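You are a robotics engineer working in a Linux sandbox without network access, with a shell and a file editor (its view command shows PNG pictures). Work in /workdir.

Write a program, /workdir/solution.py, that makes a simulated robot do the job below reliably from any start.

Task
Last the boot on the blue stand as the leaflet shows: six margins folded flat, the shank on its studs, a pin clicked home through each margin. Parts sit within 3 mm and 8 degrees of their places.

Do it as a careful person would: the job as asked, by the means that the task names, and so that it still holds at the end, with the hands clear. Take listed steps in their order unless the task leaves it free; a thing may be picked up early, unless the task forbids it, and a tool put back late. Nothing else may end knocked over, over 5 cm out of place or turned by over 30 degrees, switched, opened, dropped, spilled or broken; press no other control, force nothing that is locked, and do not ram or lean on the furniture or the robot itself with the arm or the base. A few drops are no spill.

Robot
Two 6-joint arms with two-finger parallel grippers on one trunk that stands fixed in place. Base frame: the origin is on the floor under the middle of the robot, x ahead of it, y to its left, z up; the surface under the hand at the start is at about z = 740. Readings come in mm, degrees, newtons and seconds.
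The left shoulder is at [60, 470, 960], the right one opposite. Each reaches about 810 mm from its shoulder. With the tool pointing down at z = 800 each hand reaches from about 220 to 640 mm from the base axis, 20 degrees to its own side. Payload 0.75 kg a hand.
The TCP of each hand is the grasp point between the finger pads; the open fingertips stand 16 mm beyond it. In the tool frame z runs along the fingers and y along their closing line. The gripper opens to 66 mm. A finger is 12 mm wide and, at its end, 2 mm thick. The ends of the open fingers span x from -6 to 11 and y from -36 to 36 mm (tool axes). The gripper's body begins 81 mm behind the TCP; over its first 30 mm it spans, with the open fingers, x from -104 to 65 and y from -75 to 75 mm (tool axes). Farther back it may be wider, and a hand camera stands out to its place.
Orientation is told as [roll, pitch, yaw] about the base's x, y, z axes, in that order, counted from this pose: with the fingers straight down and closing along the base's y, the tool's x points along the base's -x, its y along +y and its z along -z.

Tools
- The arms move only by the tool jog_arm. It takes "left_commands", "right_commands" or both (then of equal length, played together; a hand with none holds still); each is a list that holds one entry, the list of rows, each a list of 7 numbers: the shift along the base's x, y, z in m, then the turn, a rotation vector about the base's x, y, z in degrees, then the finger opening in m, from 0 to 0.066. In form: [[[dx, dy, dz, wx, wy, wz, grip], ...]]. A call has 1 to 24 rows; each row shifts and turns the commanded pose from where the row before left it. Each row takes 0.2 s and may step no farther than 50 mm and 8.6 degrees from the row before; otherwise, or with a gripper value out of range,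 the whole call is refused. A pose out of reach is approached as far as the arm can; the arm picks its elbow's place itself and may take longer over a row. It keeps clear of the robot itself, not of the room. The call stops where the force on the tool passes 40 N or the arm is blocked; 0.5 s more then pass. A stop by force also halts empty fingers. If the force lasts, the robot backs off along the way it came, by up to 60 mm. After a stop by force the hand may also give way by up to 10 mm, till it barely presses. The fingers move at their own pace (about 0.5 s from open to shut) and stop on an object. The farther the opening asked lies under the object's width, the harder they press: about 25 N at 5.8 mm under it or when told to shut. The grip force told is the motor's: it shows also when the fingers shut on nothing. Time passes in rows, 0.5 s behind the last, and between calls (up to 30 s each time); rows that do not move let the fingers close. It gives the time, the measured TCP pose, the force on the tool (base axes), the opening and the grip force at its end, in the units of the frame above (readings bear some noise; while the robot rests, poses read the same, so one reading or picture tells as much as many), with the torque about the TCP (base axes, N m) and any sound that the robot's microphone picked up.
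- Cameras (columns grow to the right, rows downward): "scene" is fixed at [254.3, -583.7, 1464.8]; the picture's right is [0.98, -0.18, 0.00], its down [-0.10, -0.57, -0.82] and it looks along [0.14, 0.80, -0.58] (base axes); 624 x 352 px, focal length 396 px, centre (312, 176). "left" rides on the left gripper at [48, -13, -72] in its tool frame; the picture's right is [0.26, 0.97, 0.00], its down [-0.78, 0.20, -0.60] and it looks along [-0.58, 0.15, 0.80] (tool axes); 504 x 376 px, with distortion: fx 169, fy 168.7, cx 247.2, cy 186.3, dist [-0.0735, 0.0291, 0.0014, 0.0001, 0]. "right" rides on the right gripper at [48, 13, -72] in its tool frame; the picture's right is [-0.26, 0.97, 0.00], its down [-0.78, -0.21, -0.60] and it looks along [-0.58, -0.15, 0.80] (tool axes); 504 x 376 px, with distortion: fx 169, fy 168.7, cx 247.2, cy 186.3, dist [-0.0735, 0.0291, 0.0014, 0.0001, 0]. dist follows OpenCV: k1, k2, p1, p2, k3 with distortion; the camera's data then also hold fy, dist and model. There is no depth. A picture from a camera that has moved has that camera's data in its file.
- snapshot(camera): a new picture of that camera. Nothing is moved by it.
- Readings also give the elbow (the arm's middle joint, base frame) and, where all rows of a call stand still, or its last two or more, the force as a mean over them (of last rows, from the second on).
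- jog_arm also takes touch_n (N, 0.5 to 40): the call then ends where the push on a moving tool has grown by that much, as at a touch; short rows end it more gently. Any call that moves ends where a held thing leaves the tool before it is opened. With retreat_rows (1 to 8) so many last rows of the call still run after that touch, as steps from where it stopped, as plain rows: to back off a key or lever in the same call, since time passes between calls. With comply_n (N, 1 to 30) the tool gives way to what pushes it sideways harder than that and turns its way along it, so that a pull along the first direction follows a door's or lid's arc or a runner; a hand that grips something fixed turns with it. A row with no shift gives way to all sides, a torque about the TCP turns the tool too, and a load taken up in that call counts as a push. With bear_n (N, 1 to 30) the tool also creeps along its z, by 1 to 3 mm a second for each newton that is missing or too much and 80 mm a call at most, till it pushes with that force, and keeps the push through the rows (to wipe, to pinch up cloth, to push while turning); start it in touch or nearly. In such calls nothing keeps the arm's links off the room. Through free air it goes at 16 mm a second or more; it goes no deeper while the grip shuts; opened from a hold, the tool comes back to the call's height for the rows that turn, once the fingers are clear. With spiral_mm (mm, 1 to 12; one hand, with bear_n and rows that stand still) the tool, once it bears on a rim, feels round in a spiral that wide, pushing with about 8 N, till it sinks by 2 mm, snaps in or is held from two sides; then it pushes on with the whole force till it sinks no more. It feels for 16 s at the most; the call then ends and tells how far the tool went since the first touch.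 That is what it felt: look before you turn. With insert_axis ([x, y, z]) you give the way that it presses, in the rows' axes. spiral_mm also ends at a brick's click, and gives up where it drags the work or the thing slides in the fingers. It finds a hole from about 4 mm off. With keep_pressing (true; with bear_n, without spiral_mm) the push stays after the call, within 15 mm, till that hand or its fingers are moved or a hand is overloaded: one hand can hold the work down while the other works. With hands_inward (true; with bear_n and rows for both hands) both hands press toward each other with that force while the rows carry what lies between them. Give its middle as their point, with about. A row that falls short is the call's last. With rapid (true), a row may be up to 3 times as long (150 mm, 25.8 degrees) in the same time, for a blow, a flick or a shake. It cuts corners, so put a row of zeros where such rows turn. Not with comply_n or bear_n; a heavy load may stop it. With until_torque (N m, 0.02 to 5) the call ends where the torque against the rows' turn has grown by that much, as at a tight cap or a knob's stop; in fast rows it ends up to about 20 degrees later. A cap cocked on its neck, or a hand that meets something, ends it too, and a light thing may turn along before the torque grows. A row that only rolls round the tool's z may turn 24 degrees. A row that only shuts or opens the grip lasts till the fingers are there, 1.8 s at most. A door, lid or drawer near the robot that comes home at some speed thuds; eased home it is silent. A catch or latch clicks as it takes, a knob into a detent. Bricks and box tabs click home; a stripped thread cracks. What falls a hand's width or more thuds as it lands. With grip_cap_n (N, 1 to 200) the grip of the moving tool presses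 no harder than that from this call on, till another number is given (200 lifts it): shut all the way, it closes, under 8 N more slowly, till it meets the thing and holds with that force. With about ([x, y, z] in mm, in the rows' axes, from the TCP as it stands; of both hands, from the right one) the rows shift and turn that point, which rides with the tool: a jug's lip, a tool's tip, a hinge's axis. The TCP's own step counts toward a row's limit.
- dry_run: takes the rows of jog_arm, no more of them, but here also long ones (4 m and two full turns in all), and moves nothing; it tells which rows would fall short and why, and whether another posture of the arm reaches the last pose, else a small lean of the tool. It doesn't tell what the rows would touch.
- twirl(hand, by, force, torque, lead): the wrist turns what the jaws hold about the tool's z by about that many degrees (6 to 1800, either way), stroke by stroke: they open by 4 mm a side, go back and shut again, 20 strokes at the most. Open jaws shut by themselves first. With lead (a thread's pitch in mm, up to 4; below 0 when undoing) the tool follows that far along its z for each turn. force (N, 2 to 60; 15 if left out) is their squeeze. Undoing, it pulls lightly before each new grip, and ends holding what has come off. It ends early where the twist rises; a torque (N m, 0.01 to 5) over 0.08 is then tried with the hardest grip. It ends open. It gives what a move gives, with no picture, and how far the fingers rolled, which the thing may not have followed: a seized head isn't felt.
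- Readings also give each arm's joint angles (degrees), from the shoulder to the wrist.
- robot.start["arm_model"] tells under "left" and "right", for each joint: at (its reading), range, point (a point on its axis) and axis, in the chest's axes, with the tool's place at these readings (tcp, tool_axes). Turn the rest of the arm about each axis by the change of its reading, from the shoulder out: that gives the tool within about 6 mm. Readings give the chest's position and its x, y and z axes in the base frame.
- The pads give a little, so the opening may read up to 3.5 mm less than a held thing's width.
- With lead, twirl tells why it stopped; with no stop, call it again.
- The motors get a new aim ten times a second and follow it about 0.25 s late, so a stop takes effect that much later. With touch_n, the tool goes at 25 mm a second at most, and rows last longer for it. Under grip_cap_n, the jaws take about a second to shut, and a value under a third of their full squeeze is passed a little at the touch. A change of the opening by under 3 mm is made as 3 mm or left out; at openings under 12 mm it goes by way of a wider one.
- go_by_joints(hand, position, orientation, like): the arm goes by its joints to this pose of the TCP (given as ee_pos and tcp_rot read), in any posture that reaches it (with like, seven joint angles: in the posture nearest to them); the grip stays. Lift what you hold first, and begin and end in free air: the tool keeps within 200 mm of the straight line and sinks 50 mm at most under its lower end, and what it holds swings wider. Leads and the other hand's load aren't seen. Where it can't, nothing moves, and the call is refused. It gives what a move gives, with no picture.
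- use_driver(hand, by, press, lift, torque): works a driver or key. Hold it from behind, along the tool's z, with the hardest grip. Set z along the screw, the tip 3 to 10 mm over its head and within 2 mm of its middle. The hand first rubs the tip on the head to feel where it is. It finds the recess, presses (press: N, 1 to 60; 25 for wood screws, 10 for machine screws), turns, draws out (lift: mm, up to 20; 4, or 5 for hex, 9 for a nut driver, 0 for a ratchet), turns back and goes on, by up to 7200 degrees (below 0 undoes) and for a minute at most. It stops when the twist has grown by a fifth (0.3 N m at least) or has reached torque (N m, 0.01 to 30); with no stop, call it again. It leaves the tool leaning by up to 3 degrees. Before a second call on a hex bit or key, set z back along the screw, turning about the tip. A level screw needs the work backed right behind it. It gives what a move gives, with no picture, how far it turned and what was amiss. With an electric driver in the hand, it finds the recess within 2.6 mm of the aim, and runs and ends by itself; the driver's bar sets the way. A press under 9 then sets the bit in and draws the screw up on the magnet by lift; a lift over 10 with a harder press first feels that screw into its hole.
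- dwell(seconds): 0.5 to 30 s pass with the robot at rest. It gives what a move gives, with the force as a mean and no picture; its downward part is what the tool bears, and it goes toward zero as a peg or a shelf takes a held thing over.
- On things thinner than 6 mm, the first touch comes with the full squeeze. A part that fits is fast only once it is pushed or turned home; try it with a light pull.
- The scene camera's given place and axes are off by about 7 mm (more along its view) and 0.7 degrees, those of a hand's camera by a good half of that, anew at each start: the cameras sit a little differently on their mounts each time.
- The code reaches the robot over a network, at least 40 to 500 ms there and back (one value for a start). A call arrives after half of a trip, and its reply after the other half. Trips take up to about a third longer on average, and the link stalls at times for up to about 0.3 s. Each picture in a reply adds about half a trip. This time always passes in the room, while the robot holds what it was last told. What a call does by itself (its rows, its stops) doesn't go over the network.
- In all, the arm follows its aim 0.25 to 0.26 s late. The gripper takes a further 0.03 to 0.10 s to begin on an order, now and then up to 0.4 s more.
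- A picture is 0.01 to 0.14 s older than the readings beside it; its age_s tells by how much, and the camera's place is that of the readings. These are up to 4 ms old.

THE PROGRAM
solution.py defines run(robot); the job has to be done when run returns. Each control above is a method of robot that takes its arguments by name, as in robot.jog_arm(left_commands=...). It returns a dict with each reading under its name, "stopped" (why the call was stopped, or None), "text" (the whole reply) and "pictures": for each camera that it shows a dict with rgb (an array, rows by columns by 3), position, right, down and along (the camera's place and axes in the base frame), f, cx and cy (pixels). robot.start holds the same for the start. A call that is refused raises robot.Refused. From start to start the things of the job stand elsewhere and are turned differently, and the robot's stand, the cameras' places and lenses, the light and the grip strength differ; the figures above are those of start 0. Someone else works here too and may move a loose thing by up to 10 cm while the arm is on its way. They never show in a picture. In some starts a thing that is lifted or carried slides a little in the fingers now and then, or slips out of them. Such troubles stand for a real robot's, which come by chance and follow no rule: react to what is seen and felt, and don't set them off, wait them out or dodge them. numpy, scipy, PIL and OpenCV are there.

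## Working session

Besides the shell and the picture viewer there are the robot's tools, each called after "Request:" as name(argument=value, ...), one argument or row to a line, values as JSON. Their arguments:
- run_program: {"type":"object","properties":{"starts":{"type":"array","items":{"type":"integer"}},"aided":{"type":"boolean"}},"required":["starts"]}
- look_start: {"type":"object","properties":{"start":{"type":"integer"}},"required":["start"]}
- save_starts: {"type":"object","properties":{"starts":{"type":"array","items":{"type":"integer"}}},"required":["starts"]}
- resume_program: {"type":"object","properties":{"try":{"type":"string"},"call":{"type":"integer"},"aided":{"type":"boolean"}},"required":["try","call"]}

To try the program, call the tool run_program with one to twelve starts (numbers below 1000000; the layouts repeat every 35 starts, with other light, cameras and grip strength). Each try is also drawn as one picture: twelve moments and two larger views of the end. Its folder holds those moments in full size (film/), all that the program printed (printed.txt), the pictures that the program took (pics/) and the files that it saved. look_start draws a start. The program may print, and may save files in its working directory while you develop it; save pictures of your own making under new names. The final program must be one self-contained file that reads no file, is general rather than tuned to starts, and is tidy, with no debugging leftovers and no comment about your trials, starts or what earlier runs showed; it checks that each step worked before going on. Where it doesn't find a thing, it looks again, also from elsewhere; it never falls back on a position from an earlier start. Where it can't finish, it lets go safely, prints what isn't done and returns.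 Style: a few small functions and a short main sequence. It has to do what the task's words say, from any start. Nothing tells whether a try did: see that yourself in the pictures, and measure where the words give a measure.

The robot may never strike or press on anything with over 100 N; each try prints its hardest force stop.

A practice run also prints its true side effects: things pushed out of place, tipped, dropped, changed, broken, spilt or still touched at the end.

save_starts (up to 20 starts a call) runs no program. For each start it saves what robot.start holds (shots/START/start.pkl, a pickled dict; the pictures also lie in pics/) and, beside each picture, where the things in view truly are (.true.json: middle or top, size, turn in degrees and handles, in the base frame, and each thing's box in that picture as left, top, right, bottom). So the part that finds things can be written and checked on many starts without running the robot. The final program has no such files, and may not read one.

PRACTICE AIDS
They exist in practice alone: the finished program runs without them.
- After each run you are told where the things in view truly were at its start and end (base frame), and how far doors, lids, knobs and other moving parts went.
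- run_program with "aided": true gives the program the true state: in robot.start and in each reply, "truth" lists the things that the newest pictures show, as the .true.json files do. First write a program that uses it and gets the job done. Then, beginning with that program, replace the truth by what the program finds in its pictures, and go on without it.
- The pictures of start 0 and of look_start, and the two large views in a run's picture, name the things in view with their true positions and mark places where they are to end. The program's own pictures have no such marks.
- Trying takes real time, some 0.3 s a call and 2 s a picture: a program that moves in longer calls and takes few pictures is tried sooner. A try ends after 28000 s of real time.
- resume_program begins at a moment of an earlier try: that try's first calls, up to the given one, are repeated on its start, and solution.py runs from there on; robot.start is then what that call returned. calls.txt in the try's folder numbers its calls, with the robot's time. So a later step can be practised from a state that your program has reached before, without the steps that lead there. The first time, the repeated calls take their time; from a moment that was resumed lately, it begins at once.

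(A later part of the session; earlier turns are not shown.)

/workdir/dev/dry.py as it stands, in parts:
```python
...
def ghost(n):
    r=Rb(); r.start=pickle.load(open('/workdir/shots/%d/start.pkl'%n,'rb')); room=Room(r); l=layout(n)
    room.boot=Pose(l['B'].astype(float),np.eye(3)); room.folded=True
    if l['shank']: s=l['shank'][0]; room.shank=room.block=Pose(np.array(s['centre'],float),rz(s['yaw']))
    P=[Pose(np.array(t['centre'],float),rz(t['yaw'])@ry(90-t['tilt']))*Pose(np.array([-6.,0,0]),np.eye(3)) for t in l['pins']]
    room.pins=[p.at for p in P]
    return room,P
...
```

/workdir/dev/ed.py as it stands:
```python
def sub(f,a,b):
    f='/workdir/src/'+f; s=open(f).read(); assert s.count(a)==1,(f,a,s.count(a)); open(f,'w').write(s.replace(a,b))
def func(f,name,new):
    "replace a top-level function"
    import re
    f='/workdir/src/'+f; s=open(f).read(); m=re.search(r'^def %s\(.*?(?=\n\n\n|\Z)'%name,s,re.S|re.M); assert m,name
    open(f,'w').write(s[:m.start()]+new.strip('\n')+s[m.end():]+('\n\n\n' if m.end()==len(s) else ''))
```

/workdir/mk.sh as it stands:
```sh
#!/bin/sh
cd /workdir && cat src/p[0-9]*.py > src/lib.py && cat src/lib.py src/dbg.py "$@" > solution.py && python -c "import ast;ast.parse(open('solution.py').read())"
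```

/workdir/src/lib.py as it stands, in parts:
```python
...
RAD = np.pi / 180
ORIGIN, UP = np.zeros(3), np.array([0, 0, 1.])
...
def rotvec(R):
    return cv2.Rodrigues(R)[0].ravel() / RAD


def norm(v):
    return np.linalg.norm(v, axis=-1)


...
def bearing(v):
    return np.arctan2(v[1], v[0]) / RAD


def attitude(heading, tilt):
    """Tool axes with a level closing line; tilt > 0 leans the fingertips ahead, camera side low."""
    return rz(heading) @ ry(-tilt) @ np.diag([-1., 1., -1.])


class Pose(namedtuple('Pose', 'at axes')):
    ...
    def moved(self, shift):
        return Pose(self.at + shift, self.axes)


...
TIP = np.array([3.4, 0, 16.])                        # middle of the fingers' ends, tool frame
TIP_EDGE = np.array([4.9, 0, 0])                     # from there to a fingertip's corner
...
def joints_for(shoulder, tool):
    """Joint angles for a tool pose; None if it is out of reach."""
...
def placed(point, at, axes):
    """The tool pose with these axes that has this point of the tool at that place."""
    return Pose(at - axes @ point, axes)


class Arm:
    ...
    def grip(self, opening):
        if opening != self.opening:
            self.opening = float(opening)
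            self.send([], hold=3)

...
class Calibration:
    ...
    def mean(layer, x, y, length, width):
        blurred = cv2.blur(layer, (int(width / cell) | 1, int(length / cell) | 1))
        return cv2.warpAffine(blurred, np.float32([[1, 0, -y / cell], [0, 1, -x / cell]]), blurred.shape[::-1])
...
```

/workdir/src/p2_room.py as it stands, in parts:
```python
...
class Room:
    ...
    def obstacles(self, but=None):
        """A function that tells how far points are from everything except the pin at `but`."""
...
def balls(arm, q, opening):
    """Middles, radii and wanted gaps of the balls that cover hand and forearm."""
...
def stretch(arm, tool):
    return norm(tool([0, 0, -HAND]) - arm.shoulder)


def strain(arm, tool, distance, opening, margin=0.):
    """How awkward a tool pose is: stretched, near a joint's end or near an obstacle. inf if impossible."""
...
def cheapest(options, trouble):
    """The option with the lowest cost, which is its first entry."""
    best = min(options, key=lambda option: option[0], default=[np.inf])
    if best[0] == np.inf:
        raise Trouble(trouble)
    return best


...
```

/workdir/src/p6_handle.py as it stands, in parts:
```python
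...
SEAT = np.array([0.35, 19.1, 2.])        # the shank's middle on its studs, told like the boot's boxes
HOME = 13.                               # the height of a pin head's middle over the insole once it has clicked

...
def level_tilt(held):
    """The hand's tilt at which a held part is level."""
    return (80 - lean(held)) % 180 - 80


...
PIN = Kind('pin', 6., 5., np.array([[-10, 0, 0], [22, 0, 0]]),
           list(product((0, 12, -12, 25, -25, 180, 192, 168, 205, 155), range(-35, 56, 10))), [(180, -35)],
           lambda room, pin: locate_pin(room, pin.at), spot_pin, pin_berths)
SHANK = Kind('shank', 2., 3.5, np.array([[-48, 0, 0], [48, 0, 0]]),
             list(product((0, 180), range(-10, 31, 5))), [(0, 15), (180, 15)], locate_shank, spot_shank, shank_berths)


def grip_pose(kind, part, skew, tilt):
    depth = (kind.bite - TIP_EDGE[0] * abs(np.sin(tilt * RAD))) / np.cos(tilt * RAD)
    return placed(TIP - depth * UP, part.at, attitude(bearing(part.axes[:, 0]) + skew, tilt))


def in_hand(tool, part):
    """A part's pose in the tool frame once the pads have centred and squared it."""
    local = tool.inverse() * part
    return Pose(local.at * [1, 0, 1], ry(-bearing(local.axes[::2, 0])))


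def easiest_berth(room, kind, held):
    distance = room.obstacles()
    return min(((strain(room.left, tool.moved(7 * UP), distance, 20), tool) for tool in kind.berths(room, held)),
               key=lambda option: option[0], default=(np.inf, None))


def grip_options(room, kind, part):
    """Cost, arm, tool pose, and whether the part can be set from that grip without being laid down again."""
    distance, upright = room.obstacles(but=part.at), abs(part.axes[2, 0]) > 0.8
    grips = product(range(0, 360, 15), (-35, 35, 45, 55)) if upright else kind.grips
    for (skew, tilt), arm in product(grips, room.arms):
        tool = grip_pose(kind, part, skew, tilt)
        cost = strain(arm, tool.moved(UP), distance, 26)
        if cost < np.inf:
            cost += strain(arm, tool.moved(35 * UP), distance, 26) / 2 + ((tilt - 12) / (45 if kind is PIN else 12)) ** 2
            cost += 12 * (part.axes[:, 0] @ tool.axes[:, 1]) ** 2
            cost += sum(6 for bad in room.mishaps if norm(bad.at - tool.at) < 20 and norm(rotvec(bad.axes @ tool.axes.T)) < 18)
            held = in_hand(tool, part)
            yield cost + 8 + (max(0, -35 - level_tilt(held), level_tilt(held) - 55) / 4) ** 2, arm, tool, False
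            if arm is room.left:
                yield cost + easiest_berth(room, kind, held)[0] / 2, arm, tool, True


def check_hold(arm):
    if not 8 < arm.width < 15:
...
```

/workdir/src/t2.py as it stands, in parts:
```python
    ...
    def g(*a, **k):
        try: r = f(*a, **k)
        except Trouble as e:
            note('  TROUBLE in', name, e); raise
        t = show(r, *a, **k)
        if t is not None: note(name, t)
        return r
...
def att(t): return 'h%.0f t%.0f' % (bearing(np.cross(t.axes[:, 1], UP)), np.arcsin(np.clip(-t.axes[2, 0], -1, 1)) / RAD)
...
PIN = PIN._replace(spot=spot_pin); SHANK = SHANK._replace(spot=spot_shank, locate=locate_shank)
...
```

```bash
cd /workdir && cat dev/sum.sh; cat dev/ed.py; for s in 35 38; do echo == $s; grep '^\[' runs/018_start$s/printed.txt | cut -c1-220 | grep -v 'touch\|spot_' ; done
```

```text
#!/bin/sh
# compact digest of a try
for r in "$@"; do echo "== $r"; grep '^\[' /workdir/runs/$r/printed.txt | grep 'TROUBLE\|TEXT\|cost\|_sinks\|final\|DONE\|END\|NOT\|press_on\|miss' | grep -v 'heard: snap' | sed 's/ (the readings are.*//; s/, approached as far as the arm can//' | cut -c1-170; done
def sub(f,a,b):
    f='/workdir/src/'+f; s=open(f).read(); assert s.count(a)==1,(f,a,s.count(a)); open(f,'w').write(s.replace(a,b))
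def func(f,name,new):
    "replace a top-level function"
    import re
    f='/workdir/src/'+f; s=open(f).read(); m=re.search(r'^def %s\(.*?(?=\n\n\n|\Z)'%name,s,re.S|re.M); assert m,name
    open(f,'w').write(s[:m.start()]+new.strip('\n')+s[m.end():]+('\n\n\n' if m.end()==len(s) else ''))
== 35
[56 124s] calibrate [-1.41  0.37 -0.43  2.7  -1.13  0.28 -0.87  1.53  3.3   0.45  0.28  0.21 -0.3   1.81 -0.34] [-1.24 -0.35  0.19  2.55  2.2  -0.85 -6.66 -0.7   4.13  0.69 -0.12 -0.14  2.24  0.25 -0.37] boot [465.6 274.
[56 124s]   best_shank 10 1.05 [492.5  28.9 762. ] y-93 e0
[56 124s]   best_shank 10 0.59 [ 461.3 -145.7  742. ] y-93 e0
[56 124s]   best_shank 10 0.56 [458.3 327.  921. ] y-93 e0
[56 124s] survey v26 shank [492.5  28.9 762. ] y-93 e0 pins [[573.0, 120.0, 748.0], [383.0, -63.0, 748.0], [458.0, -105.0, 747.0], [321.0, 124.0, 747.0], [309.0, 3.0, 747.0], [301.0, 187.0, 748.0]]
[91 190s] fold_side v27 [74.1, 0.2, 76.6, 74.5, -0.0, -0.0]
[126 250s] fold_side v28 [0.0, 0.2, 0.0, 0.0, -0.0, -0.0]
[132 269s]   best_shank 2 2.27 [492.5  27.9 762. ] y-91 e0
[132 269s]   best_shank 2 2.82 [491.5  28.4 763. ] y-91 e0
[132 269s] locate_shank v30 [491.5  28.4 763. ] y-91 e0 TRUE [493.0, 30.0, 762.0] y-90.0 t0
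[135 279s]   best_shank 1 2.66 [491.5  29.4 763. ] y-91 e0
[151 299s] take left h-91 t25 w11.8 held [ 3.8  0.  14.2] a155 TRUE [493.0, 30.0, 762.0] y-90.0 t0
[154 310s]   best_shank 1 1.86 [465.8 291.1 949.8] y89 e1
[162 321s] shank_sinks True 2.3 at [-0.2 -0.7]
[179 347s] press_on 10:1.5
[185 358s]   best_shank 3 2.48 [465.6 294.1 918. ] y-90 e0
[185 358s] studs_show v33 True
[189 369s] locate_pin v37 [302.7 184.4 747.7] y149 e-1 shaft [0.24, 0.4, 0.0, 0.02] TRUE [297.0, 186.0, 746.0] y150.0 t90
[201 389s] take left h-43 t-35 w10.7 held [ 4.9  0.  13.4] a35 TRUE [297.0, 186.0, 746.0] y150.0 t90
[215 411s] TEXT ['heard: snap']
[216 412s] pin_sinks True h-90 t56 from [-0.3 -0. ] to [-0.1  0.1] 6:5.6 9:4.0 12:0.4 12:-0.6
[224 432s] locate_pin v41 [308.9   2.5 749. ] y81 e-1 shaft [0.0, 0.02, 0.27, 0.2] TRUE [311.0, 7.0, 746.0] y82.0 t90
[241 463s] take right h81 t15 w10.7 held [ 2.5  0.  11.7] a165 TRUE [311.0, 7.0, 746.0] y82.0 t90
[249 481s] lay_down right h-81 t16 [ 345.6 -100.4  746. ] y-80 e0
[253 488s] locate_pin v44 [ 347.  -101.4  747.8] y-80 e1 shaft [0.0, 0.04, 0.3, 0.2] TRUE [351.0, -108.0, 746.0] y11.0 t90
[271 521s] take left h100 t-35 w10.7 held [ 4.3 -0.  13.1] a34 TRUE [351.0, -108.0, 746.0] y11.0 t90
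[282 545s] TEXT ['heard: snap']
[283 547s] pin_sinks True h-90 t54 from [-0.3 -0.4] to [-0.2 -0.2] 6:5.0 9:3.6 12:2.6 15:-1.0 15:-1.0
[291 562s] locate_pin v48 [320.9 123.1 747.6] y-61 e2 shaft [0.01, 0.0, 0.24, 0.33] TRUE [324.0, 117.0, 746.0] y-60.0 t90
[303 586s] take left h94 t-35 w10.4 held [ 4.6  0.  13.5] a35 TRUE [324.0, 117.0, 746.0] y-60.0 t90
[316 611s] TEXT ['heard: snap']
[317 613s] pin_sinks True h-91 t55 from [0.7 0. ] to [-0.2  0.1] 6:7.0 9:3.9 12:2.8 15:0.0 15:-1.2
[325 631s] locate_pin v52 [383.  -62.9 747.3] y103 e0 shaft [0.22, 0.44, 0.02, 0.01] TRUE [383.0, -58.0, 746.0] y104.0 t90
[341 659s] take right h103 t15 w10.7 held [ 3.3  0.  12.7] a165 TRUE [383.0, -58.0, 746.0] y104.0 t90
[349 677s] lay_down right h-41 t16 [379.1 -66.7 746. ] y-41 e0
[356 700s] locate_pin v55 [380.  -66.3 747.8] y-41 e0 shaft [0.02, 0.07, 0.37, 0.06] TRUE [387.0, -70.0, 746.0] y50.0 t90
[371 726s] take left h151 t-35 w10.7 held [ 3.7 -0.  12.5] a36 TRUE [387.0, -70.0, 746.0] y50.0 t90
[387 752s] TEXT ['heard: snap']
[388 754s] pin_sinks True h-90 t54 from [-0.3 -0. ] to [0.  0.1] 6:7.4 9:5.6 12:4.1 15:3.6 18:0.6 18:-0.1
[397 778s] locate_pin v59 [ 457.7 -104.8  747.7] y-177 e2 shaft [0.28, 0.37, 0.01, 0.0] TRUE [454.0, -105.0, 746.0] y-177.0 t90
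[413 802s] take right h3 t15 w10.7 held [ 1.9  0.  11.8] a-15 TRUE [454.0, -105.0, 746.0] y-177.0 t90
[420 817s] lay_down right h81 t15 [345.4 -64.1 746. ] y-100 e0
[427 841s] locate_pin v62 [346.9 -65.  748.2] y-99 e-1 shaft [0.02, 0.05, 0.22, 0.0] TRUE [349.0, -71.0, 746.0] y-9.0 t90
[443 868s] take left h81 t-35 w10.7 held [ 4.3 -0.  13.6] a35 TRUE [349.0, -71.0, 746.0] y-9.0 t90
[454 892s] TEXT ['heard: snap']
[455 894s] pin_sinks True h-90 t54 from [-0.1 -0.5] to [ 0.2 -0.4] 6:7.4 9:4.8 12:4.0 15:2.9 18:-0.6 18:-0.9
[461 906s] cheapest cost 16.9 (the left camera gets no view)
[465 922s] locate_pin v66 [573.5 117.6 747.7] y-92 e-4 shaft [0.0, 0.0, 0.46, 0.25] TRUE [574.0, 115.0, 746.0] y-91.0 t90
[465 922s] cheapest cost 24.7 (no hand gets a grip on the pin)
[481 951s] take left h-67 t15 w10.7 held [ 4.3  0.  11.1] a164 TRUE [574.0, 115.0, 746.0] y-91.0 t90
[489 972s] lay_down left h60 t16 [348.3 148.8 746. ] y60 e0
[495 991s] locate_pin v69 [350.8 150.6 747.7] y60 e-4 shaft [0.34, 0.23, 0.0, 0.04] TRUE [353.0, 155.0, 746.0] y-29.0 t90
[511 1018s] take left h-120 t-25 w10.7 held [ 3.4  0.  11.8] a25 TRUE [353.0, 155.0, 746.0] y-29.0 t90
[511 1018s]   TROUBLE in cheapest the pin is held askew
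[511 1018s]   TROUBLE in set_pin the pin is held askew
[520 1032s] lay_down left h-119 t-26 [347.8 145.9 746. ] y60 e0
[549 1093s] survey v83 shank [492.5  28.9 762. ] y-93 e0 pins [[347.0, 147.0, 748.0]]
[556 1116s] locate_pin v85 [347.3 145.7 747.6] y60 e-4 shaft [0.36, 0.21, 0.0, 0.04] TRUE [350.0, 150.0, 746.0] y-29.0 t90
[569 1140s] take left h-120 t-25 w10.7 held [ 4.9 -0.  12.7] a25 TRUE [350.0, 150.0, 746.0] y-29.0 t90
[569 1140s]   TROUBLE in cheapest the pin is held askew
[569 1140s]   TROUBLE in set_pin the pin is held askew
[578 1154s] lay_down left h-120 t-25 [346.2 145.1 746. ] y60 e0
[608 1214s] survey v99 shank [492.5  28.9 762. ] y-93 e0 pins [[346.0, 146.0, 748.0]]
[615 1235s] locate_pin v101 [346.6 145.  748.3] y60 e-4 shaft [0.39, 0.14, 0.0, 0.02] TRUE [349.0, 150.0, 746.0] y-29.0 t90
[625 1256s] take left h-120 t-25 w10.7 held [ 3.9  0.  12.2] a25 TRUE [349.0, 150.0, 746.0] y-29.0 t90
[625 1256s]   TROUBLE in cheapest the pin is held askew
[625 1256s]   TROUBLE in set_pin the pin is held askew
[634 1270s] lay_down left h-120 t-25 [349.3 143.3 746. ] y60 e0
[663 1330s] survey v115 shank [492.5  28.9 762. ] y-93 e0 pins [[357.0, 141.0, 747.0]]
[670 1353s] locate_pin v117 [356.9 139.2 747.4] y59 e-4 shaft [0.39, 0.24, 0.02, 0.02] TRUE [359.0, 144.0, 746.0] y-30.0 t90
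[686 1380s] take left h-121 t-25 w10.7 held [ 2.8  0.  11.5] a25 TRUE [359.0, 144.0, 746.0] y-30.0 t90
[686 1380s]   TROUBLE in cheapest the pin is held askew
[686 1380s]   TROUBLE in set_pin the pin is held askew
[695 1394s] lay_down left h-120 t-25 [348.6 142.9 746. ] y60 e0
[724 1454s] survey v131 shank [492.5  28.9 762. ] y-93 e0 pins [[349.0, 144.0, 748.0]]
[731 1476s] locate_pin v133 [349.8 142.8 747.7] y60 e-4 shaft [0.32, 0.31, 0.0, 0.06] TRUE [352.0, 147.0, 746.0] y-29.0 t90
[747 1504s] take left h-120 t-25 w10.7 held [ 5.  -0.  12.6] a25 TRUE [352.0, 147.0, 746.0] y-29.0 t90
[747 1504s]   TROUBLE in cheapest the pin is held askew
[747 1504s]   TROUBLE in set_pin the pin is held askew
[756 1518s] lay_down left h-120 t-25 [346.7 147.2 746. ] y60 e0
[786 1578s] survey v147 shank [492.5  28.9 762. ] y-93 e0 pins [[346.0, 148.0, 748.0]]
[793 1599s] locate_pin v149 [346.6 147.1 748. ] y59 e-3 shaft [0.43, 0.12, 0.0, 0.04] TRUE [349.0, 152.0, 746.0] y-29.0 t90
[803 1620s] take left h-121 t-35 w10.7 held [ 3.6 -0.  12.3] a35 TRUE [349.0, 152.0, 746.0] y-29.0 t90
[820 1646s] TEXT ['heard: snap']
[821 1647s] pin_sinks True h-90 t55 from [-0.  -0.3] to [0.  0.5] 6:8.4 9:5.7 12:4.6 15:3.8 18:3.4 21:-0.6 21:-0.7
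[830 1665s] final [[-24.1, -0.7, 12.5], [23.8, -0.1, 14.0], [20.6, 52.4, 12.2], [-20.4, 52.8, 13.4], [27.8, -54.1, 11.8], [-29.5, -54.3, 12.4]]
[831 1669s] DONE
[831 1669s] END real 975 s, cpu 40 s, 155 pictures
== 38
[57 108s] calibrate [ 0.88 -0.23  0.09 -1.7   0.75  0.99  0.49 -3.39 -5.08  0.26 -0.27 -0.12  0.55  1.45 -0.93] [-0.04 -0.82  0.66  0.86 -0.93  2.48 -1.97 -1.18 -1.12  0.1   0.28  0.34  2.24  0.85 -2.41] boot [462.7 176.
[57 108s]   best_shank 10 1.08 [493.8 -67.8 762. ] y-87 e0
[57 108s]   best_shank 10 0.68 [ 571.9 -296.1  742. ] y-177 e0
[57 108s]   best_shank 10 0.59 [444.  201.7 921. ] y-93 e0
[57 108s] survey v26 shank [493.8 -67.8 762. ] y-87 e0 pins [[378.0, 76.0, 747.0], [346.0, -62.0, 747.0], [479.0, -192.0, 747.0], [380.0, -195.0, 747.0], [317.0, -171.0, 746.0], [282.0, 129.0, 746.0]]
[93 167s] fold_side v27 [74.1, -0.0, 76.6, 74.5, -0.0, -0.0]
[127 218s] fold_side v28 [0.1, -0.0, -0.0, -0.0, -0.0, -0.0]
[134 236s]   best_shank 2 2.44 [495.8 -66.8 762. ] y-89 e0
[134 236s]   best_shank 2 2.85 [495.3 -67.3 763. ] y-89 e0
[134 236s] locate_shank v30 [495.3 -67.3 763. ] y-89 e0 TRUE [493.0, -70.0, 762.0] y-90.0 t0
[136 240s]   best_shank 1 2.75 [495.3 -66.8 763. ] y-89 e0
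[152 256s] take right h91 t25 w12.0 held [ 2.8  0.  15.2] a-25 TRUE [493.0, -70.0, 762.0] y-90.0 t0
[159 269s] lay_down right h60 t24 [348.2  82.3 742. ] y-120 e0
[167 294s]   best_shank 2 1.46 [346.3  81.  740. ] y-120 e0
[167 294s]   best_shank 2 1.84 [346.1  80.6 741. ] y-120 e0
[167 294s] locate_shank v33 [346.1  80.6 741. ] y-120 e0 TRUE [345.0, 79.0, 742.0] y-120.0 t0
[169 298s]   best_shank 1 1.98 [346.3  81.  741. ] y-120 e0
[181 311s] take left h60 t25 w11.8 held [ 3.8  0.  16.3] a-25 TRUE [345.0, 79.0, 742.0] y-120.0 t0
[184 322s]   best_shank 1 1.31 [461.7 195.9 944.7] y91 e1
[189 328s] shank_sinks True 1.1 at [0.1 0.3]
[202 349s] press_on 10:1.1
[208 359s]   best_shank 3 2.13 [462.9 195.8 918. ] y-90 e0
[208 359s] studs_show v36 False
[208 359s] studs_show v37 True
[212 369s] locate_pin v40 [282.7 128.  745.5] y-6 e2 shaft [0.37, 0.38, 0.0, 0.0] TRUE [288.0, 126.0, 746.0] y-6.0 t90
[227 388s] take left h174 t15 w10.8 held [ 3.5  0.  10.8] a-15 TRUE [288.0, 126.0, 746.0] y-6.0 t90
[236 410s] lay_down left h80 t15 [313.4  79.6 746. ] y-100 e0
[240 416s] locate_pin v43 [315.9  79.3 745.5] y-101 e-2 shaft [0.01, 0.0, 0.17, 0.26] TRUE [314.0, 72.0, 746.0] y-11.0 t90
[249 430s] take left h79 t-35 w10.8 held [ 2.7  0.  11.8] a35 TRUE [314.0, 72.0, 746.0] y-11.0 t90
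[265 454s] TEXT ['heard: snap']
[266 455s] pin_sinks True h-90 t55 from [0.1 0.4] to [0.2 0.6] 6:5.5 9:4.4 12:3.3 15:1.3 18:-1.1 18:-1.1
[274 473s] locate_pin v47 [ 317.2 -171.   745.9] y146 e-0 shaft [0.09, 0.35, 0.0, 0.0] TRUE [310.0, -169.0, 746.0] y146.0 t90
[290 497s] take right h146 t15 w10.8 held [ 2.9 -0.  11.3] a165 TRUE [310.0, -169.0, 746.0] y146.0 t90
[298 516s] lay_down right h-80 t15 [ 315.  -128.9  746. ] y-80 e0
[306 540s] locate_pin v50 [ 316.5 -128.8  745.5] y-80 e2 shaft [0.02, 0.05, 0.2, 0.1] TRUE [315.0, -135.0, 746.0] y10.0 t90
[322 562s] take left h100 t-35 w10.8 held [ 1.9 -0.  12.3] a36 TRUE [315.0, -135.0, 746.0] y10.0 t90
[340 590s] TEXT ['heard: snap']
[341 591s] pin_sinks True h-90 t54 from [-0.5 -0.5] to [ 0.1 -0.2] 6:6.5 9:4.7 12:3.6 15:2.9 18:2.4 21:-1.3 21:-1.4
[351 617s] locate_pin v54 [346.8 -62.2 748.1] y-124 e-4 shaft [0.01, 0.0, 0.16, 0.58] TRUE [341.0, -69.0, 746.0] y-125.0 t90
[369 645s] take left h81 t-25 w10.8 held [ 1.9  0.  11.2] a26 TRUE [341.0, -69.0, 746.0] y-125.0 t90
[369 645s]   TROUBLE in cheapest the pin is held askew
[369 645s]   TROUBLE in set_pin the pin is held askew
[379 666s] lay_down left h-120 t-26 [346.2 115.4 746. ] y60 e0
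[409 716s] survey v68 shank [493.8 -67.8 762. ] y-87 e0 pins [[479.0, -192.0, 747.0], [380.0, -195.0, 746.0], [345.0, 118.0, 748.0], [378.0, 76.0, 747.0]]
[416 740s] locate_pin v70 [344.  117.3 745.9] y60 e5 shaft [0.22, 0.18, 0.01, 0.04] TRUE [346.0, 120.0, 746.0] y149.0 t90
[426 758s] take left h-120 t-35 w10.8 held [ 4.4 -0.  12.9] a35 TRUE [346.0, 120.0, 746.0] y149.0 t90
[442 778s] TEXT ['heard: snap']
[443 780s] pin_sinks True h-90 t56 from [-0.1  0.2] to [-0.1  0.3] 6:7.0 9:4.5 12:3.7 15:2.8 18:-1.0 18:-1.1
[452 801s] locate_pin v74 [377.7  76.  746. ] y165 e2 shaft [0.01, 0.0, 0.16, 0.0] TRUE [371.0, 76.0, 746.0] y164.0 t90
[467 818s] take left h-15 t35 w10.6 held [ 2.7  0.  13.2] a-35 TRUE [371.0, 76.0, 746.0] y164.0 t90
[477 840s] lay_down left h-100 t35 [344.4 256.1 746. ] y80 e0
[482 855s] locate_pin v77 [343.2 255.  746.3] y80 e4 shaft [0.24, 0.04, 0.02, 0.01] TRUE [345.0, 259.0, 746.0] y169.0 t90
[492 873s] take left h-100 t-35 w10.6 held [ 4.3 -0.  13.2] a35 TRUE [345.0, 259.0, 746.0] y169.0 t90
[502 889s] TEXT ['heard: snap']
[503 890s] pin_sinks True h-90 t55 from [0.3 0. ] to [0.3 0.3] 6:6.9 9:4.1 12:3.3 15:2.8 18:-1.3 18:-1.3
[511 906s] locate_pin v81 [ 380.3 -195.6  746.4] y24 e3 shaft [0.23, 0.39, 0.0, 0.01] TRUE [382.0, -195.0, 746.0] y23.0 t90
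[526 926s] take right h24 t5 w10.8 held [ 2.5  0.  11. ] a175 TRUE [382.0, -195.0, 746.0] y23.0 t90
[534 942s] lay_down right h-100 t6 [314.8 -61.5 746. ] y-100 e0
[542 964s] locate_pin v84 [316.1 -62.4 745.6] y-100 e1 shaft [0.0, 0.0, 0.17, 0.2] TRUE [313.0, -69.0, 746.0] y-10.0 t90
[558 986s] take left h80 t-35 w10.8 held [ 6.  -0.  14.1] a34 TRUE [313.0, -69.0, 746.0] y-10.0 t90
[576 1014s] TEXT ['heard: snap']
[577 1015s] pin_sinks True h-90 t56 from [-0.  1.] to [-0.5  1.9] 6:7.4 9:5.0 12:4.0 15:3.4 18:2.9 21:2.6 24:-1.0 21:-1.1
[586 1036s] locate_pin v88 [ 478.2 -192.8  748.2] y20 e-3 shaft [0.11, 0.55, 0.02, 0.0] TRUE [481.0, -194.0, 746.0] y19.0 t90
[597 1054s] take right h20 t15 w10.8 held [ 2.7 -0.  11.5] a165 TRUE [481.0, -194.0, 746.0] y19.0 t90
[605 1069s] lay_down right h-100 t15 [314.3 -96.5 746. ] y-100 e0
[613 1093s] locate_pin v91 [315.7 -97.  745.3] y-100 e0 shaft [0.02, 0.02, 0.14, 0.13] TRUE [313.0, -104.0, 746.0] y-10.0 t90
[629 1116s] take left h80 t-35 w10.8 held [ 3.1  0.  12.5] a35 TRUE [313.0, -104.0, 746.0] y-10.0 t90
[646 1142s] TEXT ['heard: snap']
[647 1143s] pin_sinks True h-89 t54 from [ 1.  -0.3] to [0.2 0.5] 6:7.0 9:4.6 12:3.6 15:1.7 18:-0.8 18:-0.9
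[656 1158s] final [[20.6, 53.0, 12.1], [23.9, -0.5, 12.3], [-24.2, 0.6, 12.7], [-19.9, 52.1, 13.2], [27.1, -52.9, 12.4], [-28.7, -54.2, 10.9]]
[657 1162s] DONE
[657 1162s] END real 717 s, cpu 32 s, 97 pictures
```

```bash
cd /workdir && cat dev/r2.py dev/lay.py dev/dry.py dev/off.py; ./mk.sh src/t2.py; cd dev && python lay.py | cut -c1-220
```

```text
from dry import *
names=['table','leaf','upper','last','post','plate','st2','st2b','side']
def closest(room,arm,tool,but):
    q=joints_for(arm.shoulder,tool); m,r,w=balls(arm,q,26); g=room.obstacles(but=but)(m)-r; k=(g/w)[12:].argmin()+12
    return 'ball%d gap %.0f at %s fing %.0f'%(k-12,g[k],(m[k]-room.boot.at).round(),g[:12].min())
for n in range(35):
    room,P=ghost(n)
    for kind,p in [(SHANK,room.shank)]*(room.shank is not None)+[(PIN,p) for p in P]:
        try:
            c,arm,tool,ready=cheapest(grip_options(room,kind,p),'none')
            if c>14: print(n,kind.name,(p.at-room.boot.at)[:2].round(),room.boot.at[:2],'y%.0f'%bearing(p.axes[:,0]),arm.side,att(tool),ready,'%.0f'%c,'str %.0f'%stretch(arm,tool),closest(room,arm,tool.moved(UP),p.at))
        except Trouble as e: print(n,kind.name,(p.at-room.boot.at)[:2].round(),room.boot.at[:2],'y%.0f'%bearing(p.axes[:,0]),'NONE')
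import json,glob,numpy as np
def layout(s):
    T=[]
    for f in sorted(glob.glob('/workdir/shots/%d/pics/*.true.json'%s)):
        for t in json.load(open(f))['things']:
            if not any(u['name']==t['name'] and u['centre']==t['centre'] for u in T): T.append(t)
    g=lambda n:[t for t in T if t['name']==n]
    m=g('near waist margin'); B=np.array(m[0]['pivot'])+[31.7,-27,-2] if m else np.array(g('far waist margin')[0]['pivot'])+[-32.3,-27,-2]
    return dict(B=B,pins=g('red lasting pin'),shank=g('steel shank'),block=g('pin block'),leaf=g('lasting leaflet'),T=T)
if __name__=='__main__':
    for s in range(35):
        l=layout(s); f=lambda ts:' '.join('(%d,%d,%d|%d%s)'%(*t['centre'],t['yaw'],'' if t['tilt'] in(0,90) else ' t%d'%t['tilt']) for t in ts)
        print(s,l['B'][:2].round(),'S',f(l['shank']),'L',[ (np.array(t['centre'])-l['B'])[:2].round().tolist()+[t['yaw']] for t in l['leaf']],'P',f(l['pins']).replace(',746',''))
    print(l['leaf'])
    print(sorted({t['name'] for s in range(35) for t in layout(s)['T']}))
# dry run of the planning with a perfect fake robot
from off import *
from lay import layout
import time,json
class Rb: pass
def ghost(n):
    r=Rb(); r.start=pickle.load(open('/workdir/shots/%d/start.pkl'%n,'rb')); room=Room(r); l=layout(n)
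    room.boot=Pose(l['B'].astype(float),np.eye(3)); room.folded=True
    if l['shank']: s=l['shank'][0]; room.shank=room.block=Pose(np.array(s['centre'],float),rz(s['yaw']))
    P=[Pose(np.array(t['centre'],float),rz(t['yaw'])@ry(90-t['tilt']))*Pose(np.array([-6.,0,0]),np.eye(3)) for t in l['pins']]
    room.pins=[p.at for p in P]
    return room,P
def att(t): return 'h%.0f t%.0f' % (bearing(np.cross(t.axes[:, 1], UP)), np.arcsin(np.clip(-t.axes[2, 0], -1, 1)) / RAD)
if __name__=='__main__':
  for n in map(int,sys.argv[1:]):
    room,P=ghost(n); out=[]; t=time.time()
    for kind,p in [(SHANK,room.shank)]*(room.shank is not None)+[(PIN,p) for p in P]:
        try:
            c,arm,tool,ready=cheapest(grip_options(room,kind,p),'none'); s='%s%s %s %.0f'%(arm.side[0],'!' if ready else '',att(tool),c)
            if not ready and len(out)<2:
                arm.kind,arm.held=kind,in_hand(tool,p); c,t2=cheapest(laying_options(arm,room),'nolay'); s+=' lay %s %s %.0f'%((t2*arm.held).at[:2].round(),att(t2),c); arm.held=None
        except Trouble as e: s='%s %s'%(e,p.at.round())
        out.append(s)
    print(n,' | '.join(out),'%.0fs'%(time.time()-t))
# offline helpers: rebuild views from a try's log
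import sys,pickle,glob; sys.path.insert(0,'/workdir/src')
from lib import *
import lib
np.set_printoptions(precision=2, suppress=True, linewidth=190)
class FakeArm:
    def __init__(s,side,mount,error): s.side,s.mount,s.error=side,Pose(*mount),np.r_[error,np.zeros(15-len(error))]; s.raw=np.zeros(6)
def load(run,final=True):
    if not run.startswith('runs'): run=glob.glob('/workdir/runs/%s*'%run)[0]
    L=pickle.load(open(run+'/log.pkl','rb')); arms={}; V=[]
    for k,v in enumerate(L['views']):
        a=arms.setdefault(v['side'],FakeArm(v['side'],v['mount'],L['errors'][v['side']])); a.raw=v['raw']
        p=dict(v['pic']); p['rgb']=cv2.imdecode(p['rgb'],1); w=View(a,p); w.k=k; w.log=v; V.append(w)
    return L,arms,V
def sheet(ims,cols,out='/workdir/v/a.png',scale=1):
    ims=[cv2.resize(np.clip(i,0,255).astype(np.uint8),None,fx=scale,fy=scale,interpolation=cv2.INTER_CUBIC if scale>1 else cv2.INTER_AREA) for i in ims]
    h=max(i.shape[0] for i in ims); w=max(i.shape[1] for i in ims); M=np.zeros((-(-len(ims)//cols)*h,cols*w,3),np.uint8)
    for k,i in enumerate(ims): M[k//cols*h:k//cols*h+i.shape[0],k%cols*w:k%cols*w+i.shape[1]]=i
    cv2.imwrite(out,M[...,::-1])
def tag(v,t=None):
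    im=v.rgb.astype(np.uint8).copy(); cv2.putText(im,str(v.k if t is None else t),(4,22),0,.7,(255,255,0),2); return im
0 [463. 274.] S (493,30,762|-90) L [] P (311,7|82) (574,115|-91) (383,-58|104) (324,117|-60) (454,-105|-177) (297,186|150)
1 [463. 274.] S (400,52,762|-68) L [] P (528,-72|35) (402,-85|10) (443,55|11) (560,86|72) (325,104|66)
2 [463. 174.] S (475,-90,762|-87) L [] P (407,48,750|-144 t105) (286,0|-175) (445,-209|-38) (517,-198|174) (539,-56|-90)
3 [463. 174.] S (493,-70,762|-90) L [] P (341,-69|-125) (371,76|164) (288,126|-6) (383,-195|23) (310,-169|146) (481,-193|19)
4 [463. 224.] S (493,-20,762|-90) L [] P (356,155|66) (409,109,751|-180 t110) (346,8|-81) (589,-49|-121) (291,-65|150) (550,-133|-33)
5 [463. 174.] S (493,-70,762|-90) L [] P (477,14,750|-97 t106) (355,57|-36) (370,107|81) (569,-103|90) (478,-181|-116) (402,-227|95)
6 [463. 174.] S (477,-110,762|-100) L [] P (537,-150|179) (301,117|-9) (568,-149|-91) (562,-59|24)
7 [513. 224.] S (543,-20,762|-90) L [] P (425,85|159) (505,37,750|152 t108) (582,-171|27) (402,-119|-115) (338,94|-78) (466,-105|-136)
8 [463. 174.] S  L [] P (279,-31|91) (318,-103|-103) (374,-154|-37) (577,-124|44) (527,-166|-125)
9 [413. 274.] S (456,33,762|-90) L [] P (312,140|80) (265,-36|165) (420,64,752|162) (525,-29|-36) (270,52|-163) (333,264|89)
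10 [463. 174.] S (493,-70,762|-90) L [] P (292,126|-141) (402,-150|13) (392,-212|13) (360,-92|-36) (380,72|-153) (582,-56|104)
11 [463. 174.] S (493,-70,762|-90) L [] P (586,-40|105) (555,-92|-63) (375,70|138) (313,22|9) (306,-105|174) (535,-200|-178)
12 [413. 224.] S (443,-20,762|-90) L [] P (289,163|158) (514,-17|94) (301,-75|-44) (288,69|20) (418,38,747|110 t93) (318,-177|-125)
13 [413. 274.] S (443,30,762|-90) L [] P (265,95|114) (281,214|103) (302,140|-18) (363,-125|73) (487,-93|105) (536,67|6)
14 [413. 224.] S (455,-21,762|-89) L [] P (485,66|-85) (377,66,750|-67 t106) (254,-23|-87) (531,87|-133) (293,144|48) (311,-116|-155)
15 [463. 224.] S (469,-16,762|-89) L [] P (434,-166|-65) (534,-54|65) (547,-157|55) (537,45|14) (364,161|-122) (547,9|22)
16 [413. 224.] S (478,6,762|-91) L [] P (418,-135|178) (285,-35|-175) (295,2|151) (392,-85|134) (256,185|82) (332,-146|-107)
17 [513. 224.] S (543,-20,762|-90) L [] P (356,180|-88) (583,60|-174) (496,-178|-78) (509,-59,752|171) (492,10,764|173) (467,-123|179)
18 [463. 174.] S (493,-70,762|-90) L [] P (561,-187|-151) (500,-169|62) (300,41|-180) (348,60|-13) (337,-53|63)
19 [513. 224.] S (547,-5,762|-83) L [] P (384,-32|30) (455,-128|-17) (644,73|100) (364,5|-5) (510,22,752|15) (350,205|-112)
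20 [463. 174.] S (493,-70,762|-90) L [] P (312,-218|-108) (546,-3|87) (330,-36|-3) (343,11|-79) (471,-198|80) (300,-151|-41)
21 [413. 324.] S (443,80,762|-90) L [] P (466,-50|123) (271,30|-81) (326,216|-178) (265,216|-160) (450,-3|20) (415,-51|-112)
22 [413. 224.] S (443,-20,762|-90) L [] P (328,175|153) (534,-42|-12) (329,-134|121) (273,-54|-108)
23 [513. 224.] S (543,-20,762|-90) L [] P (387,13|1) (522,-109|15) (392,126|16) (344,-113|21) (505,9,752|-174) (411,-110|-161)
24 [463. 174.] S (493,-70,762|-90) L [] P (579,-30|-88) (376,90|14) (525,-78,751|-30 t112) (555,-149|-50) (421,-202|-106) (328,-112|100)
25 [413. 224.] S (443,-20,762|-90) L [] P (399,37,747|15 t93) (363,-136|-159) (268,-78|-54) (487,-135|120) (298,111|109) (270,195|91)
26 [463. 324.] S (512,93,762|-93) L [] P (286,134|28) (343,233|-5) (347,90|37) (495,-51|-59) (561,-65|-78) (412,3|-34)
27 [463. 174.] S (479,-68,762|-86) L [] P (359,42|-134) (581,-87|163) (495,-179|18) (443,-95,752|1) (383,147|-63) (318,0|138)
28 [463. 224.] S (493,-20,762|-90) L [] P (641,188|139) (579,-53|180) (293,-52|-97) (458,11,752|-27) (309,31|5)
29 [413. 324.] S (443,80,762|-90) L [] P (423,4|140) (281,90|82) (535,-8|118) (340,49,764|38 t1) (291,146|63)
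30 [463. 174.] S (493,-70,762|-90) L [] P (543,-98|-132) (447,-198|66) (338,31|-106) (405,49|173) (334,-196|-138) (301,-46|-18)
31 [413. 224.] S (445,-36,762|-92) L [] P (303,-21|-30) (484,63|-125) (330,52|154) (516,-65|114) (516,1|55) (285,101|113)
32 [463. 174.] S (493,-70,762|-90) L [] P (500,-203|-87) (384,76|63) (290,50|-156) (375,129|46) (565,-50|121) (336,-186|16)
33 [463. 174.] S (509,-44,762|-92) L [] P (415,-202|70) (314,11|-17) (323,-156|-141) (485,-174|-39) (566,-137|68)
34 [413.  24.] S (443,-220,762|-90) L [] P (320,-29|-4) (557,-107|103) (337,-307|-9) (275,-134|-155) (340,-135|63) (551,-248|35)
[]
['black top piece', 'brown heel lift', 'cream heel lift', 'far ball margin', 'far heel margin', 'far waist margin', 'near ball margin', 'near heel margin', 'near waist margin', 'orange heel lift', 'pin block', 'red lasti
```

```bash
cd /workdir/dev && time python r2.py | cut -c1-200
```

```text
0 pin [ 111. -153.] [462.7 274. ] y-91 left h77 t-35 True 19 str 589 ball10 gap 6 at [52.  6. 34.] fing 4
1 pin [  95. -194.] [462.7 274. ] y72 left h-83 t25 False 25 str 575 ball4 gap 1 at [  40. -156.  -65.] fing 3
2 pin [ -51. -123.] [462.7 174. ] y-144 left h11 t45 False 17 str 495 ball0 gap 7 at [ -82. -129.  -20.] fing 1
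4 pin [ -48. -115.] [462.7 224. ] y-180 left h0 t45 False 22 str 420 ball0 gap 3 at [ -79. -115.  -20.] fing 0
7 shank [  30. -244.] [512.7 224. ] y-90 right h90 t30 False 26 str 594 ball4 gap 67 at [  80. -298.  -52.] fing 15
7 pin [  -3. -190.] [512.7 224. ] y152 left h-3 t45 False 30 str 527 ball6 gap 14 at [-105. -184. -125.] fing -2
11 pin [ 125. -220.] [462.7 174. ] y105 right h80 t55 False 17 str 565 ball6 gap 10 at [ 106. -326. -145.] fing 3
12 pin [   7. -192.] [412.7 224. ] y110 right h110 t35 False 32 str 561 ball6 gap 25 at [  39. -279. -110.] fing -2
14 pin [  72. -152.] [412.7 224. ] y-85 right h70 t45 False 14 str 552 ball6 gap 17 at [  37. -248. -127.] fing 4
14 pin [ -38. -153.] [412.7 224. ] y-67 right h88 t45 False 15 str 503 ball6 gap 10 at [ -42. -255. -125.] fing 1
14 pin [ 122. -133.] [412.7 224. ] y-133 left h-108 t35 False 19 str 578 ball3 gap 7 at [189. -89. -74.] fing 4
17 shank [  30. -244.] [512.7 224. ] y-90 right h90 t30 False 26 str 594 ball6 gap 66 at [  30. -332.  -85.] fing 15
17 pin [  76. -163.] [512.7 224. ] y-174 NONE
19 shank [  34. -229.] [512.7 224. ] y-83 NONE
19 pin [ 132. -157.] [512.7 224. ] y100 NONE
19 pin [  -8. -204.] [512.7 224. ] y15 left h3 t25 False 26 str 578 ball3 gap 6 at [ -56. -156.  -59.] fing -1
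23 shank [  30. -244.] [512.7 224. ] y-90 right h90 t30 False 26 str 594 ball6 gap 60 at [  30. -332.  -85.] fing 15
24 pin [  57. -249.] [462.7 174. ] y-30 right h-18 t35 False 14 str 555 ball3 gap 26 at [  14. -182.  -71.] fing 0
25 pin [ -19. -189.] [412.7 224. ] y15 right h40 t25 False 35 str 523 ball0 gap 10 at [  -3. -175.  -21.] fing -2
27 pin [ -26. -269.] [462.7 174. ] y1 right h1 t-15 False 36 str 575 ball3 gap 58 at [   6. -219.  -56.] fing -1
27 pin [-82. -22.] [462.7 174. ] y-63 left h-63 t45 False 19 str 319 ball3 gap 7 at [-73.  71. -86.] fing 4
28 pin [ -10. -210.] [462.7 224. ] y-27 left h-2 t15 False 25 str 568 ball3 gap -0 at [ -34. -159.  -54.] fing 0
32 pin [ 105. -229.] [462.7 174. ] y121 right h96 t45 False 30 str 591 ball4 gap 9 at [ 163. -302.  -86.] fing 4
real	0m9.754s
user	0m9.112s
sys	0m0.149s
```

Request:
look_start(
  start=19,
)

```text
clock: 0.0
left_ee_pos: [343.9, 238.3, 1077.7]
left_tcp_rot: [0.3, 0.4, 0.0]
left_wrist_force: [0.0, -0.3, -0.2]
left_wrist_torque: [0.03, 0.0, 0.04]
left_gripper_width: 66.0
left_gripper_force: 0.0
left_joint angles: [39.1, 1.8, 0.0, 84.5, 0.1, 94.3, 39.1]
left_elbow: [114.0, 427.1, 1258.2]
right_ee_pos: [280.3, -73.6, 1076.1]
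right_tcp_rot: [-0.6, 0.4, 0.0]
right_wrist_force: [-0.9, 0.3, -0.5]
right_wrist_torque: [0.05, -0.05, -0.02]
right_gripper_width: 66.0
right_gripper_force: 0.0
right_joint angles: [60.9, 20.6, 0.0, 58.6, 0.1, 101.5, 60.9]
right_elbow: [138.0, -328.9, 1220.0]
chest position: [0.1, -0.1, 960.0]
chest axes: [[1.0, -0.0004, 0.0], [0.0004, 1.0, 0.0], [0.0, 0.0, 1.0]]
pictures: runs/019_start19/pics/000_scene.png, runs/019_start19/pics/000_right.png, runs/019_start19/pics/000_left.png
```

View /workdir/runs/019_start19/pics/000_scene.png

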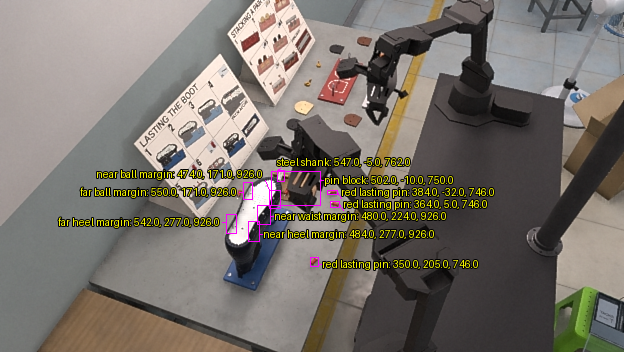

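View /workdir/runs/019_start19/pics/000_left.png

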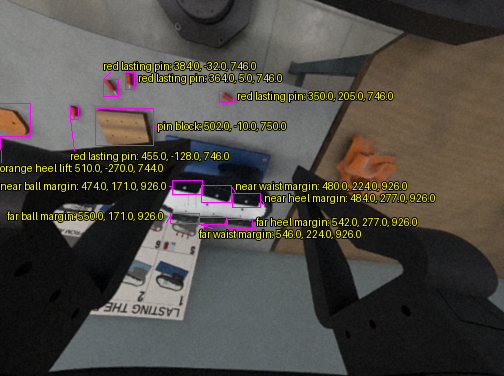

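```bash
cd /workdir/dev && cat > /tmp/e.py <<'EOF'
import sys; sys.path.insert(0,'/workdir/dev')
from ed import *
f='p6_handle.py'
sub(f,"""           list(product((0, 12, -12, 25, -25, 180, 192, 168, 205, 155), range(-35, 56, 10))), [(180, -35)],""",
"""           list(product((0, 12, 25, 45, 80, 100, 135, 155, 168), (0, 180), range(-35, 56, 10))), [(180, -35)],""")
sub(f,"""             list(product((0, 180), range(-10, 31, 5))), [(0, 15), (180, 15)],""","""             list(product((0, 15, 30, 150, 165), (0, 180), range(-10, 41, 5))), [(0, 15), (180, 15)],""")
func(f,'grip_pose','''
def grip_pose(kind, part, skew, tilt):
    """The tool pose for a grip at this angle to a part: by its sides or, at about a right angle, by its ends."""
    depth = (kind.bite - TIP_EDGE[0] * abs(np.sin(tilt * RAD))) / np.cos(tilt * RAD)
    endwise = abs(np.sin(skew * RAD) * part.axes[:2, 0] @ part.axes[:2, 0]) > 0.8
    return placed(TIP - depth * UP, part(kind.ends.mean(0) * endwise), attitude(bearing(part.axes[:, 0]) + skew, tilt))


def gape(tool, part):
    """How far the fingers open for a grip."""
    return np.clip(10 + 38 * abs(part.axes[:, 0] @ tool.axes[:, 1]), 26, 44)
''')
func(f,'grip_options','''
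def grip_options(room, kind, part):
    """Cost, arm, tool pose, and whether the part can be set from that grip without being laid down again."""
    distance, upright = room.obstacles(but=part.at), abs(part.axes[2, 0]) > 0.8
    grips = product(range(0, 180, 15), (0, 180), (-35, 35, 45, 55)) if upright else kind.grips
    for (skew, half, tilt), arm in product(grips, room.arms):
        tool = grip_pose(kind, part, skew + half, tilt)
        opening = gape(tool, part)
        cost = strain(arm, tool.moved(UP), distance, opening) / 2
        if cost < np.inf:
            cost += (strain(arm, tool.moved(UP), distance, opening - 14) + strain(arm, tool.moved(HOVER), distance, opening)) / 2
            cost += ((tilt - 12) / (45 if kind is PIN else 12)) ** 2 + min(12 * (part.axes[:, 0] @ tool.axes[:, 1]) ** 2, 4) + 6 * (opening > 30)
            cost += sum(6 for bad in room.mishaps if norm(bad.at - tool.at) < 20 and norm(rotvec(bad.axes @ tool.axes.T)) < 18)
            held = in_hand(tool, part)
            yield cost + 8 + (max(0, -35 - level_tilt(held), level_tilt(held) - 55) / 4) ** 2, arm, tool, False
            if arm is room.left and opening < 30:
                yield cost + easiest_berth(room, kind, held)[0] / 2, arm, tool, True
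''')
sub(f,"HOME = 13. ","HOVER = 30 * UP                          # where the hand pauses over a grip\nHOME = 13. ")
EOF
python /tmp/e.py && cd .. && ./mk.sh src/t2.py && cd dev && cat > r2.py <<'EOF'
from dry import *
def closest(room,arm,tool,but,o):
    q=joints_for(arm.shoulder,tool); m,r,w=balls(arm,q,o); g=room.obstacles(but=but)(m)-r; k=(g/w)[12:].argmin()+12
    return 'ball%d gap %.0f at %s fing %.0f'%(k-12,g[k],(m[k]-room.boot.at).round(),g[:12].min())
for n in map(int,sys.argv[1:] or range(35)):
    room,P=ghost(n)
    for kind,p in [(SHANK,room.shank)]*(room.shank is not None)+[(PIN,p) for p in P]:
        try:
            c,arm,tool,ready=cheapest(grip_options(room,kind,p),'none'); o=gape(tool,p)
            if c>15 or o>28: print(n,kind.name,(p.at-room.boot.at)[:2].round(),room.boot.at[:2],'y%.0f'%bearing(p.axes[:,0]),arm.side,att(tool),'o%.0f'%o,ready,'%.0f'%c,'str %.0f'%stretch(arm,tool),closest(room,arm,tool.moved(UP),p.at,o))
        except Trouble as e: print(n,kind.name,(p.at-room.boot.at)[:2].round(),room.boot.at[:2],'y%.0f'%bearing(p.axes[:,0]),'NONE')
EOF
time python r2.py
```

```text
0 pin [ 111. -153.] [462.7 274. ] y-91 left h77 t-35 o26 True 19 str 589 ball10 gap 6 at [52.  6. 34.] fing 4
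1 pin [  95. -194.] [462.7 274. ] y72 left h-83 t25 o26 False 25 str 575 ball4 gap 1 at [  40. -156.  -65.] fing 3
2 pin [ -51. -123.] [462.7 174. ] y-144 left h11 t45 o26 False 16 str 495 ball0 gap 7 at [ -82. -129.  -20.] fing 1
4 shank [  30. -244.] [462.7 224. ] y-90 left h-60 t30 o29 True 9 str 552 ball7 gap 6 at [  -9. -175.   -9.] fing 14
4 pin [ -48. -115.] [462.7 224. ] y-180 left h0 t45 o26 False 22 str 420 ball0 gap 3 at [ -79. -115.  -20.] fing 0
7 shank [  30. -244.] [512.7 224. ] y-90 right h60 t35 o29 False 16 str 546 ball6 gap 49 at [ -17. -325.  -93.] fing 13
7 pin [  -3. -190.] [512.7 224. ] y152 right h72 t35 o44 False 25 str 568 ball0 gap 27 at [  -9. -192.  -16.] fing 2
11 pin [ 125. -220.] [462.7 174. ] y105 right h80 t55 o26 False 17 str 565 ball6 gap 10 at [ 106. -326. -145.] fing 3
12 pin [   7. -192.] [412.7 224. ] y110 right h110 t35 o26 False 41 str 561 ball6 gap 25 at [  39. -279. -110.] fing -2
14 pin [ 122. -133.] [412.7 224. ] y-133 left h-108 t35 o26 False 19 str 578 ball3 gap 7 at [189. -89. -74.] fing 4
15 shank [   6. -240.] [462.7 224. ] y-89 left h-59 t25 o29 True 6 str 549 ball7 gap 15 at [ -28. -183.   -3.] fing 14
17 shank [  30. -244.] [512.7 224. ] y-90 right h60 t35 o29 False 16 str 546 ball6 gap 49 at [ -17. -325.  -93.] fing 13
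17 pin [  76. -163.] [512.7 224. ] y-174 right h51 t55 o37 False 46 str 584 ball6 gap 4 at [   8. -247. -145.] fing 3
17 pin [   2. -284.] [512.7 224. ] y171 right h16 t45 o26 False 15 str 486 ball6 gap 18 at [ -96. -312. -121.] fing 2
19 shank [  34. -229.] [512.7 224. ] y-83 right h67 t40 o29 False 19 str 552 ball6 gap 44 at [  -4. -320. -101.] fing 12
19 pin [ 132. -157.] [512.7 224. ] y100 NONE
19 pin [  -8. -204.] [512.7 224. ] y15 left h3 t25 o26 False 25 str 578 ball3 gap 6 at [ -56. -156.  -59.] fing -1
23 shank [  30. -244.] [512.7 224. ] y-90 right h60 t35 o29 False 16 str 546 ball6 gap 49 at [ -17. -325.  -93.] fing 13
25 pin [ -19. -189.] [412.7 224. ] y15 right h60 t25 o37 False 44 str 519 ball1 gap 5 at [  -6. -165.    7.] fing -2
27 pin [ -26. -269.] [462.7 174. ] y1 right h1 t-15 o26 False 35 str 575 ball3 gap 58 at [   6. -219.  -56.] fing -1
27 pin [-82. -22.] [462.7 174. ] y-63 left h17 t45 o44 False 19 str 413 ball6 gap 28 at [-177.  -57. -127.] fing 4
28 shank [  30. -244.] [462.7 224. ] y-90 left h-60 t30 o29 True 9 str 552 ball7 gap 6 at [  -9. -175.   -9.] fing 14
28 pin [ -10. -210.] [462.7 224. ] y-27 left h-2 t15 o26 False 25 str 568 ball3 gap -0 at [ -34. -159.  -54.] fing 0
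32 pin [ 105. -229.] [462.7 174. ] y121 right h76 t55 o37 False 20 str 535 ball6 gap 10 at [  79. -334. -145.] fing 3
real	0m21.776s
user	0m21.122s
sys	0m0.179s
```

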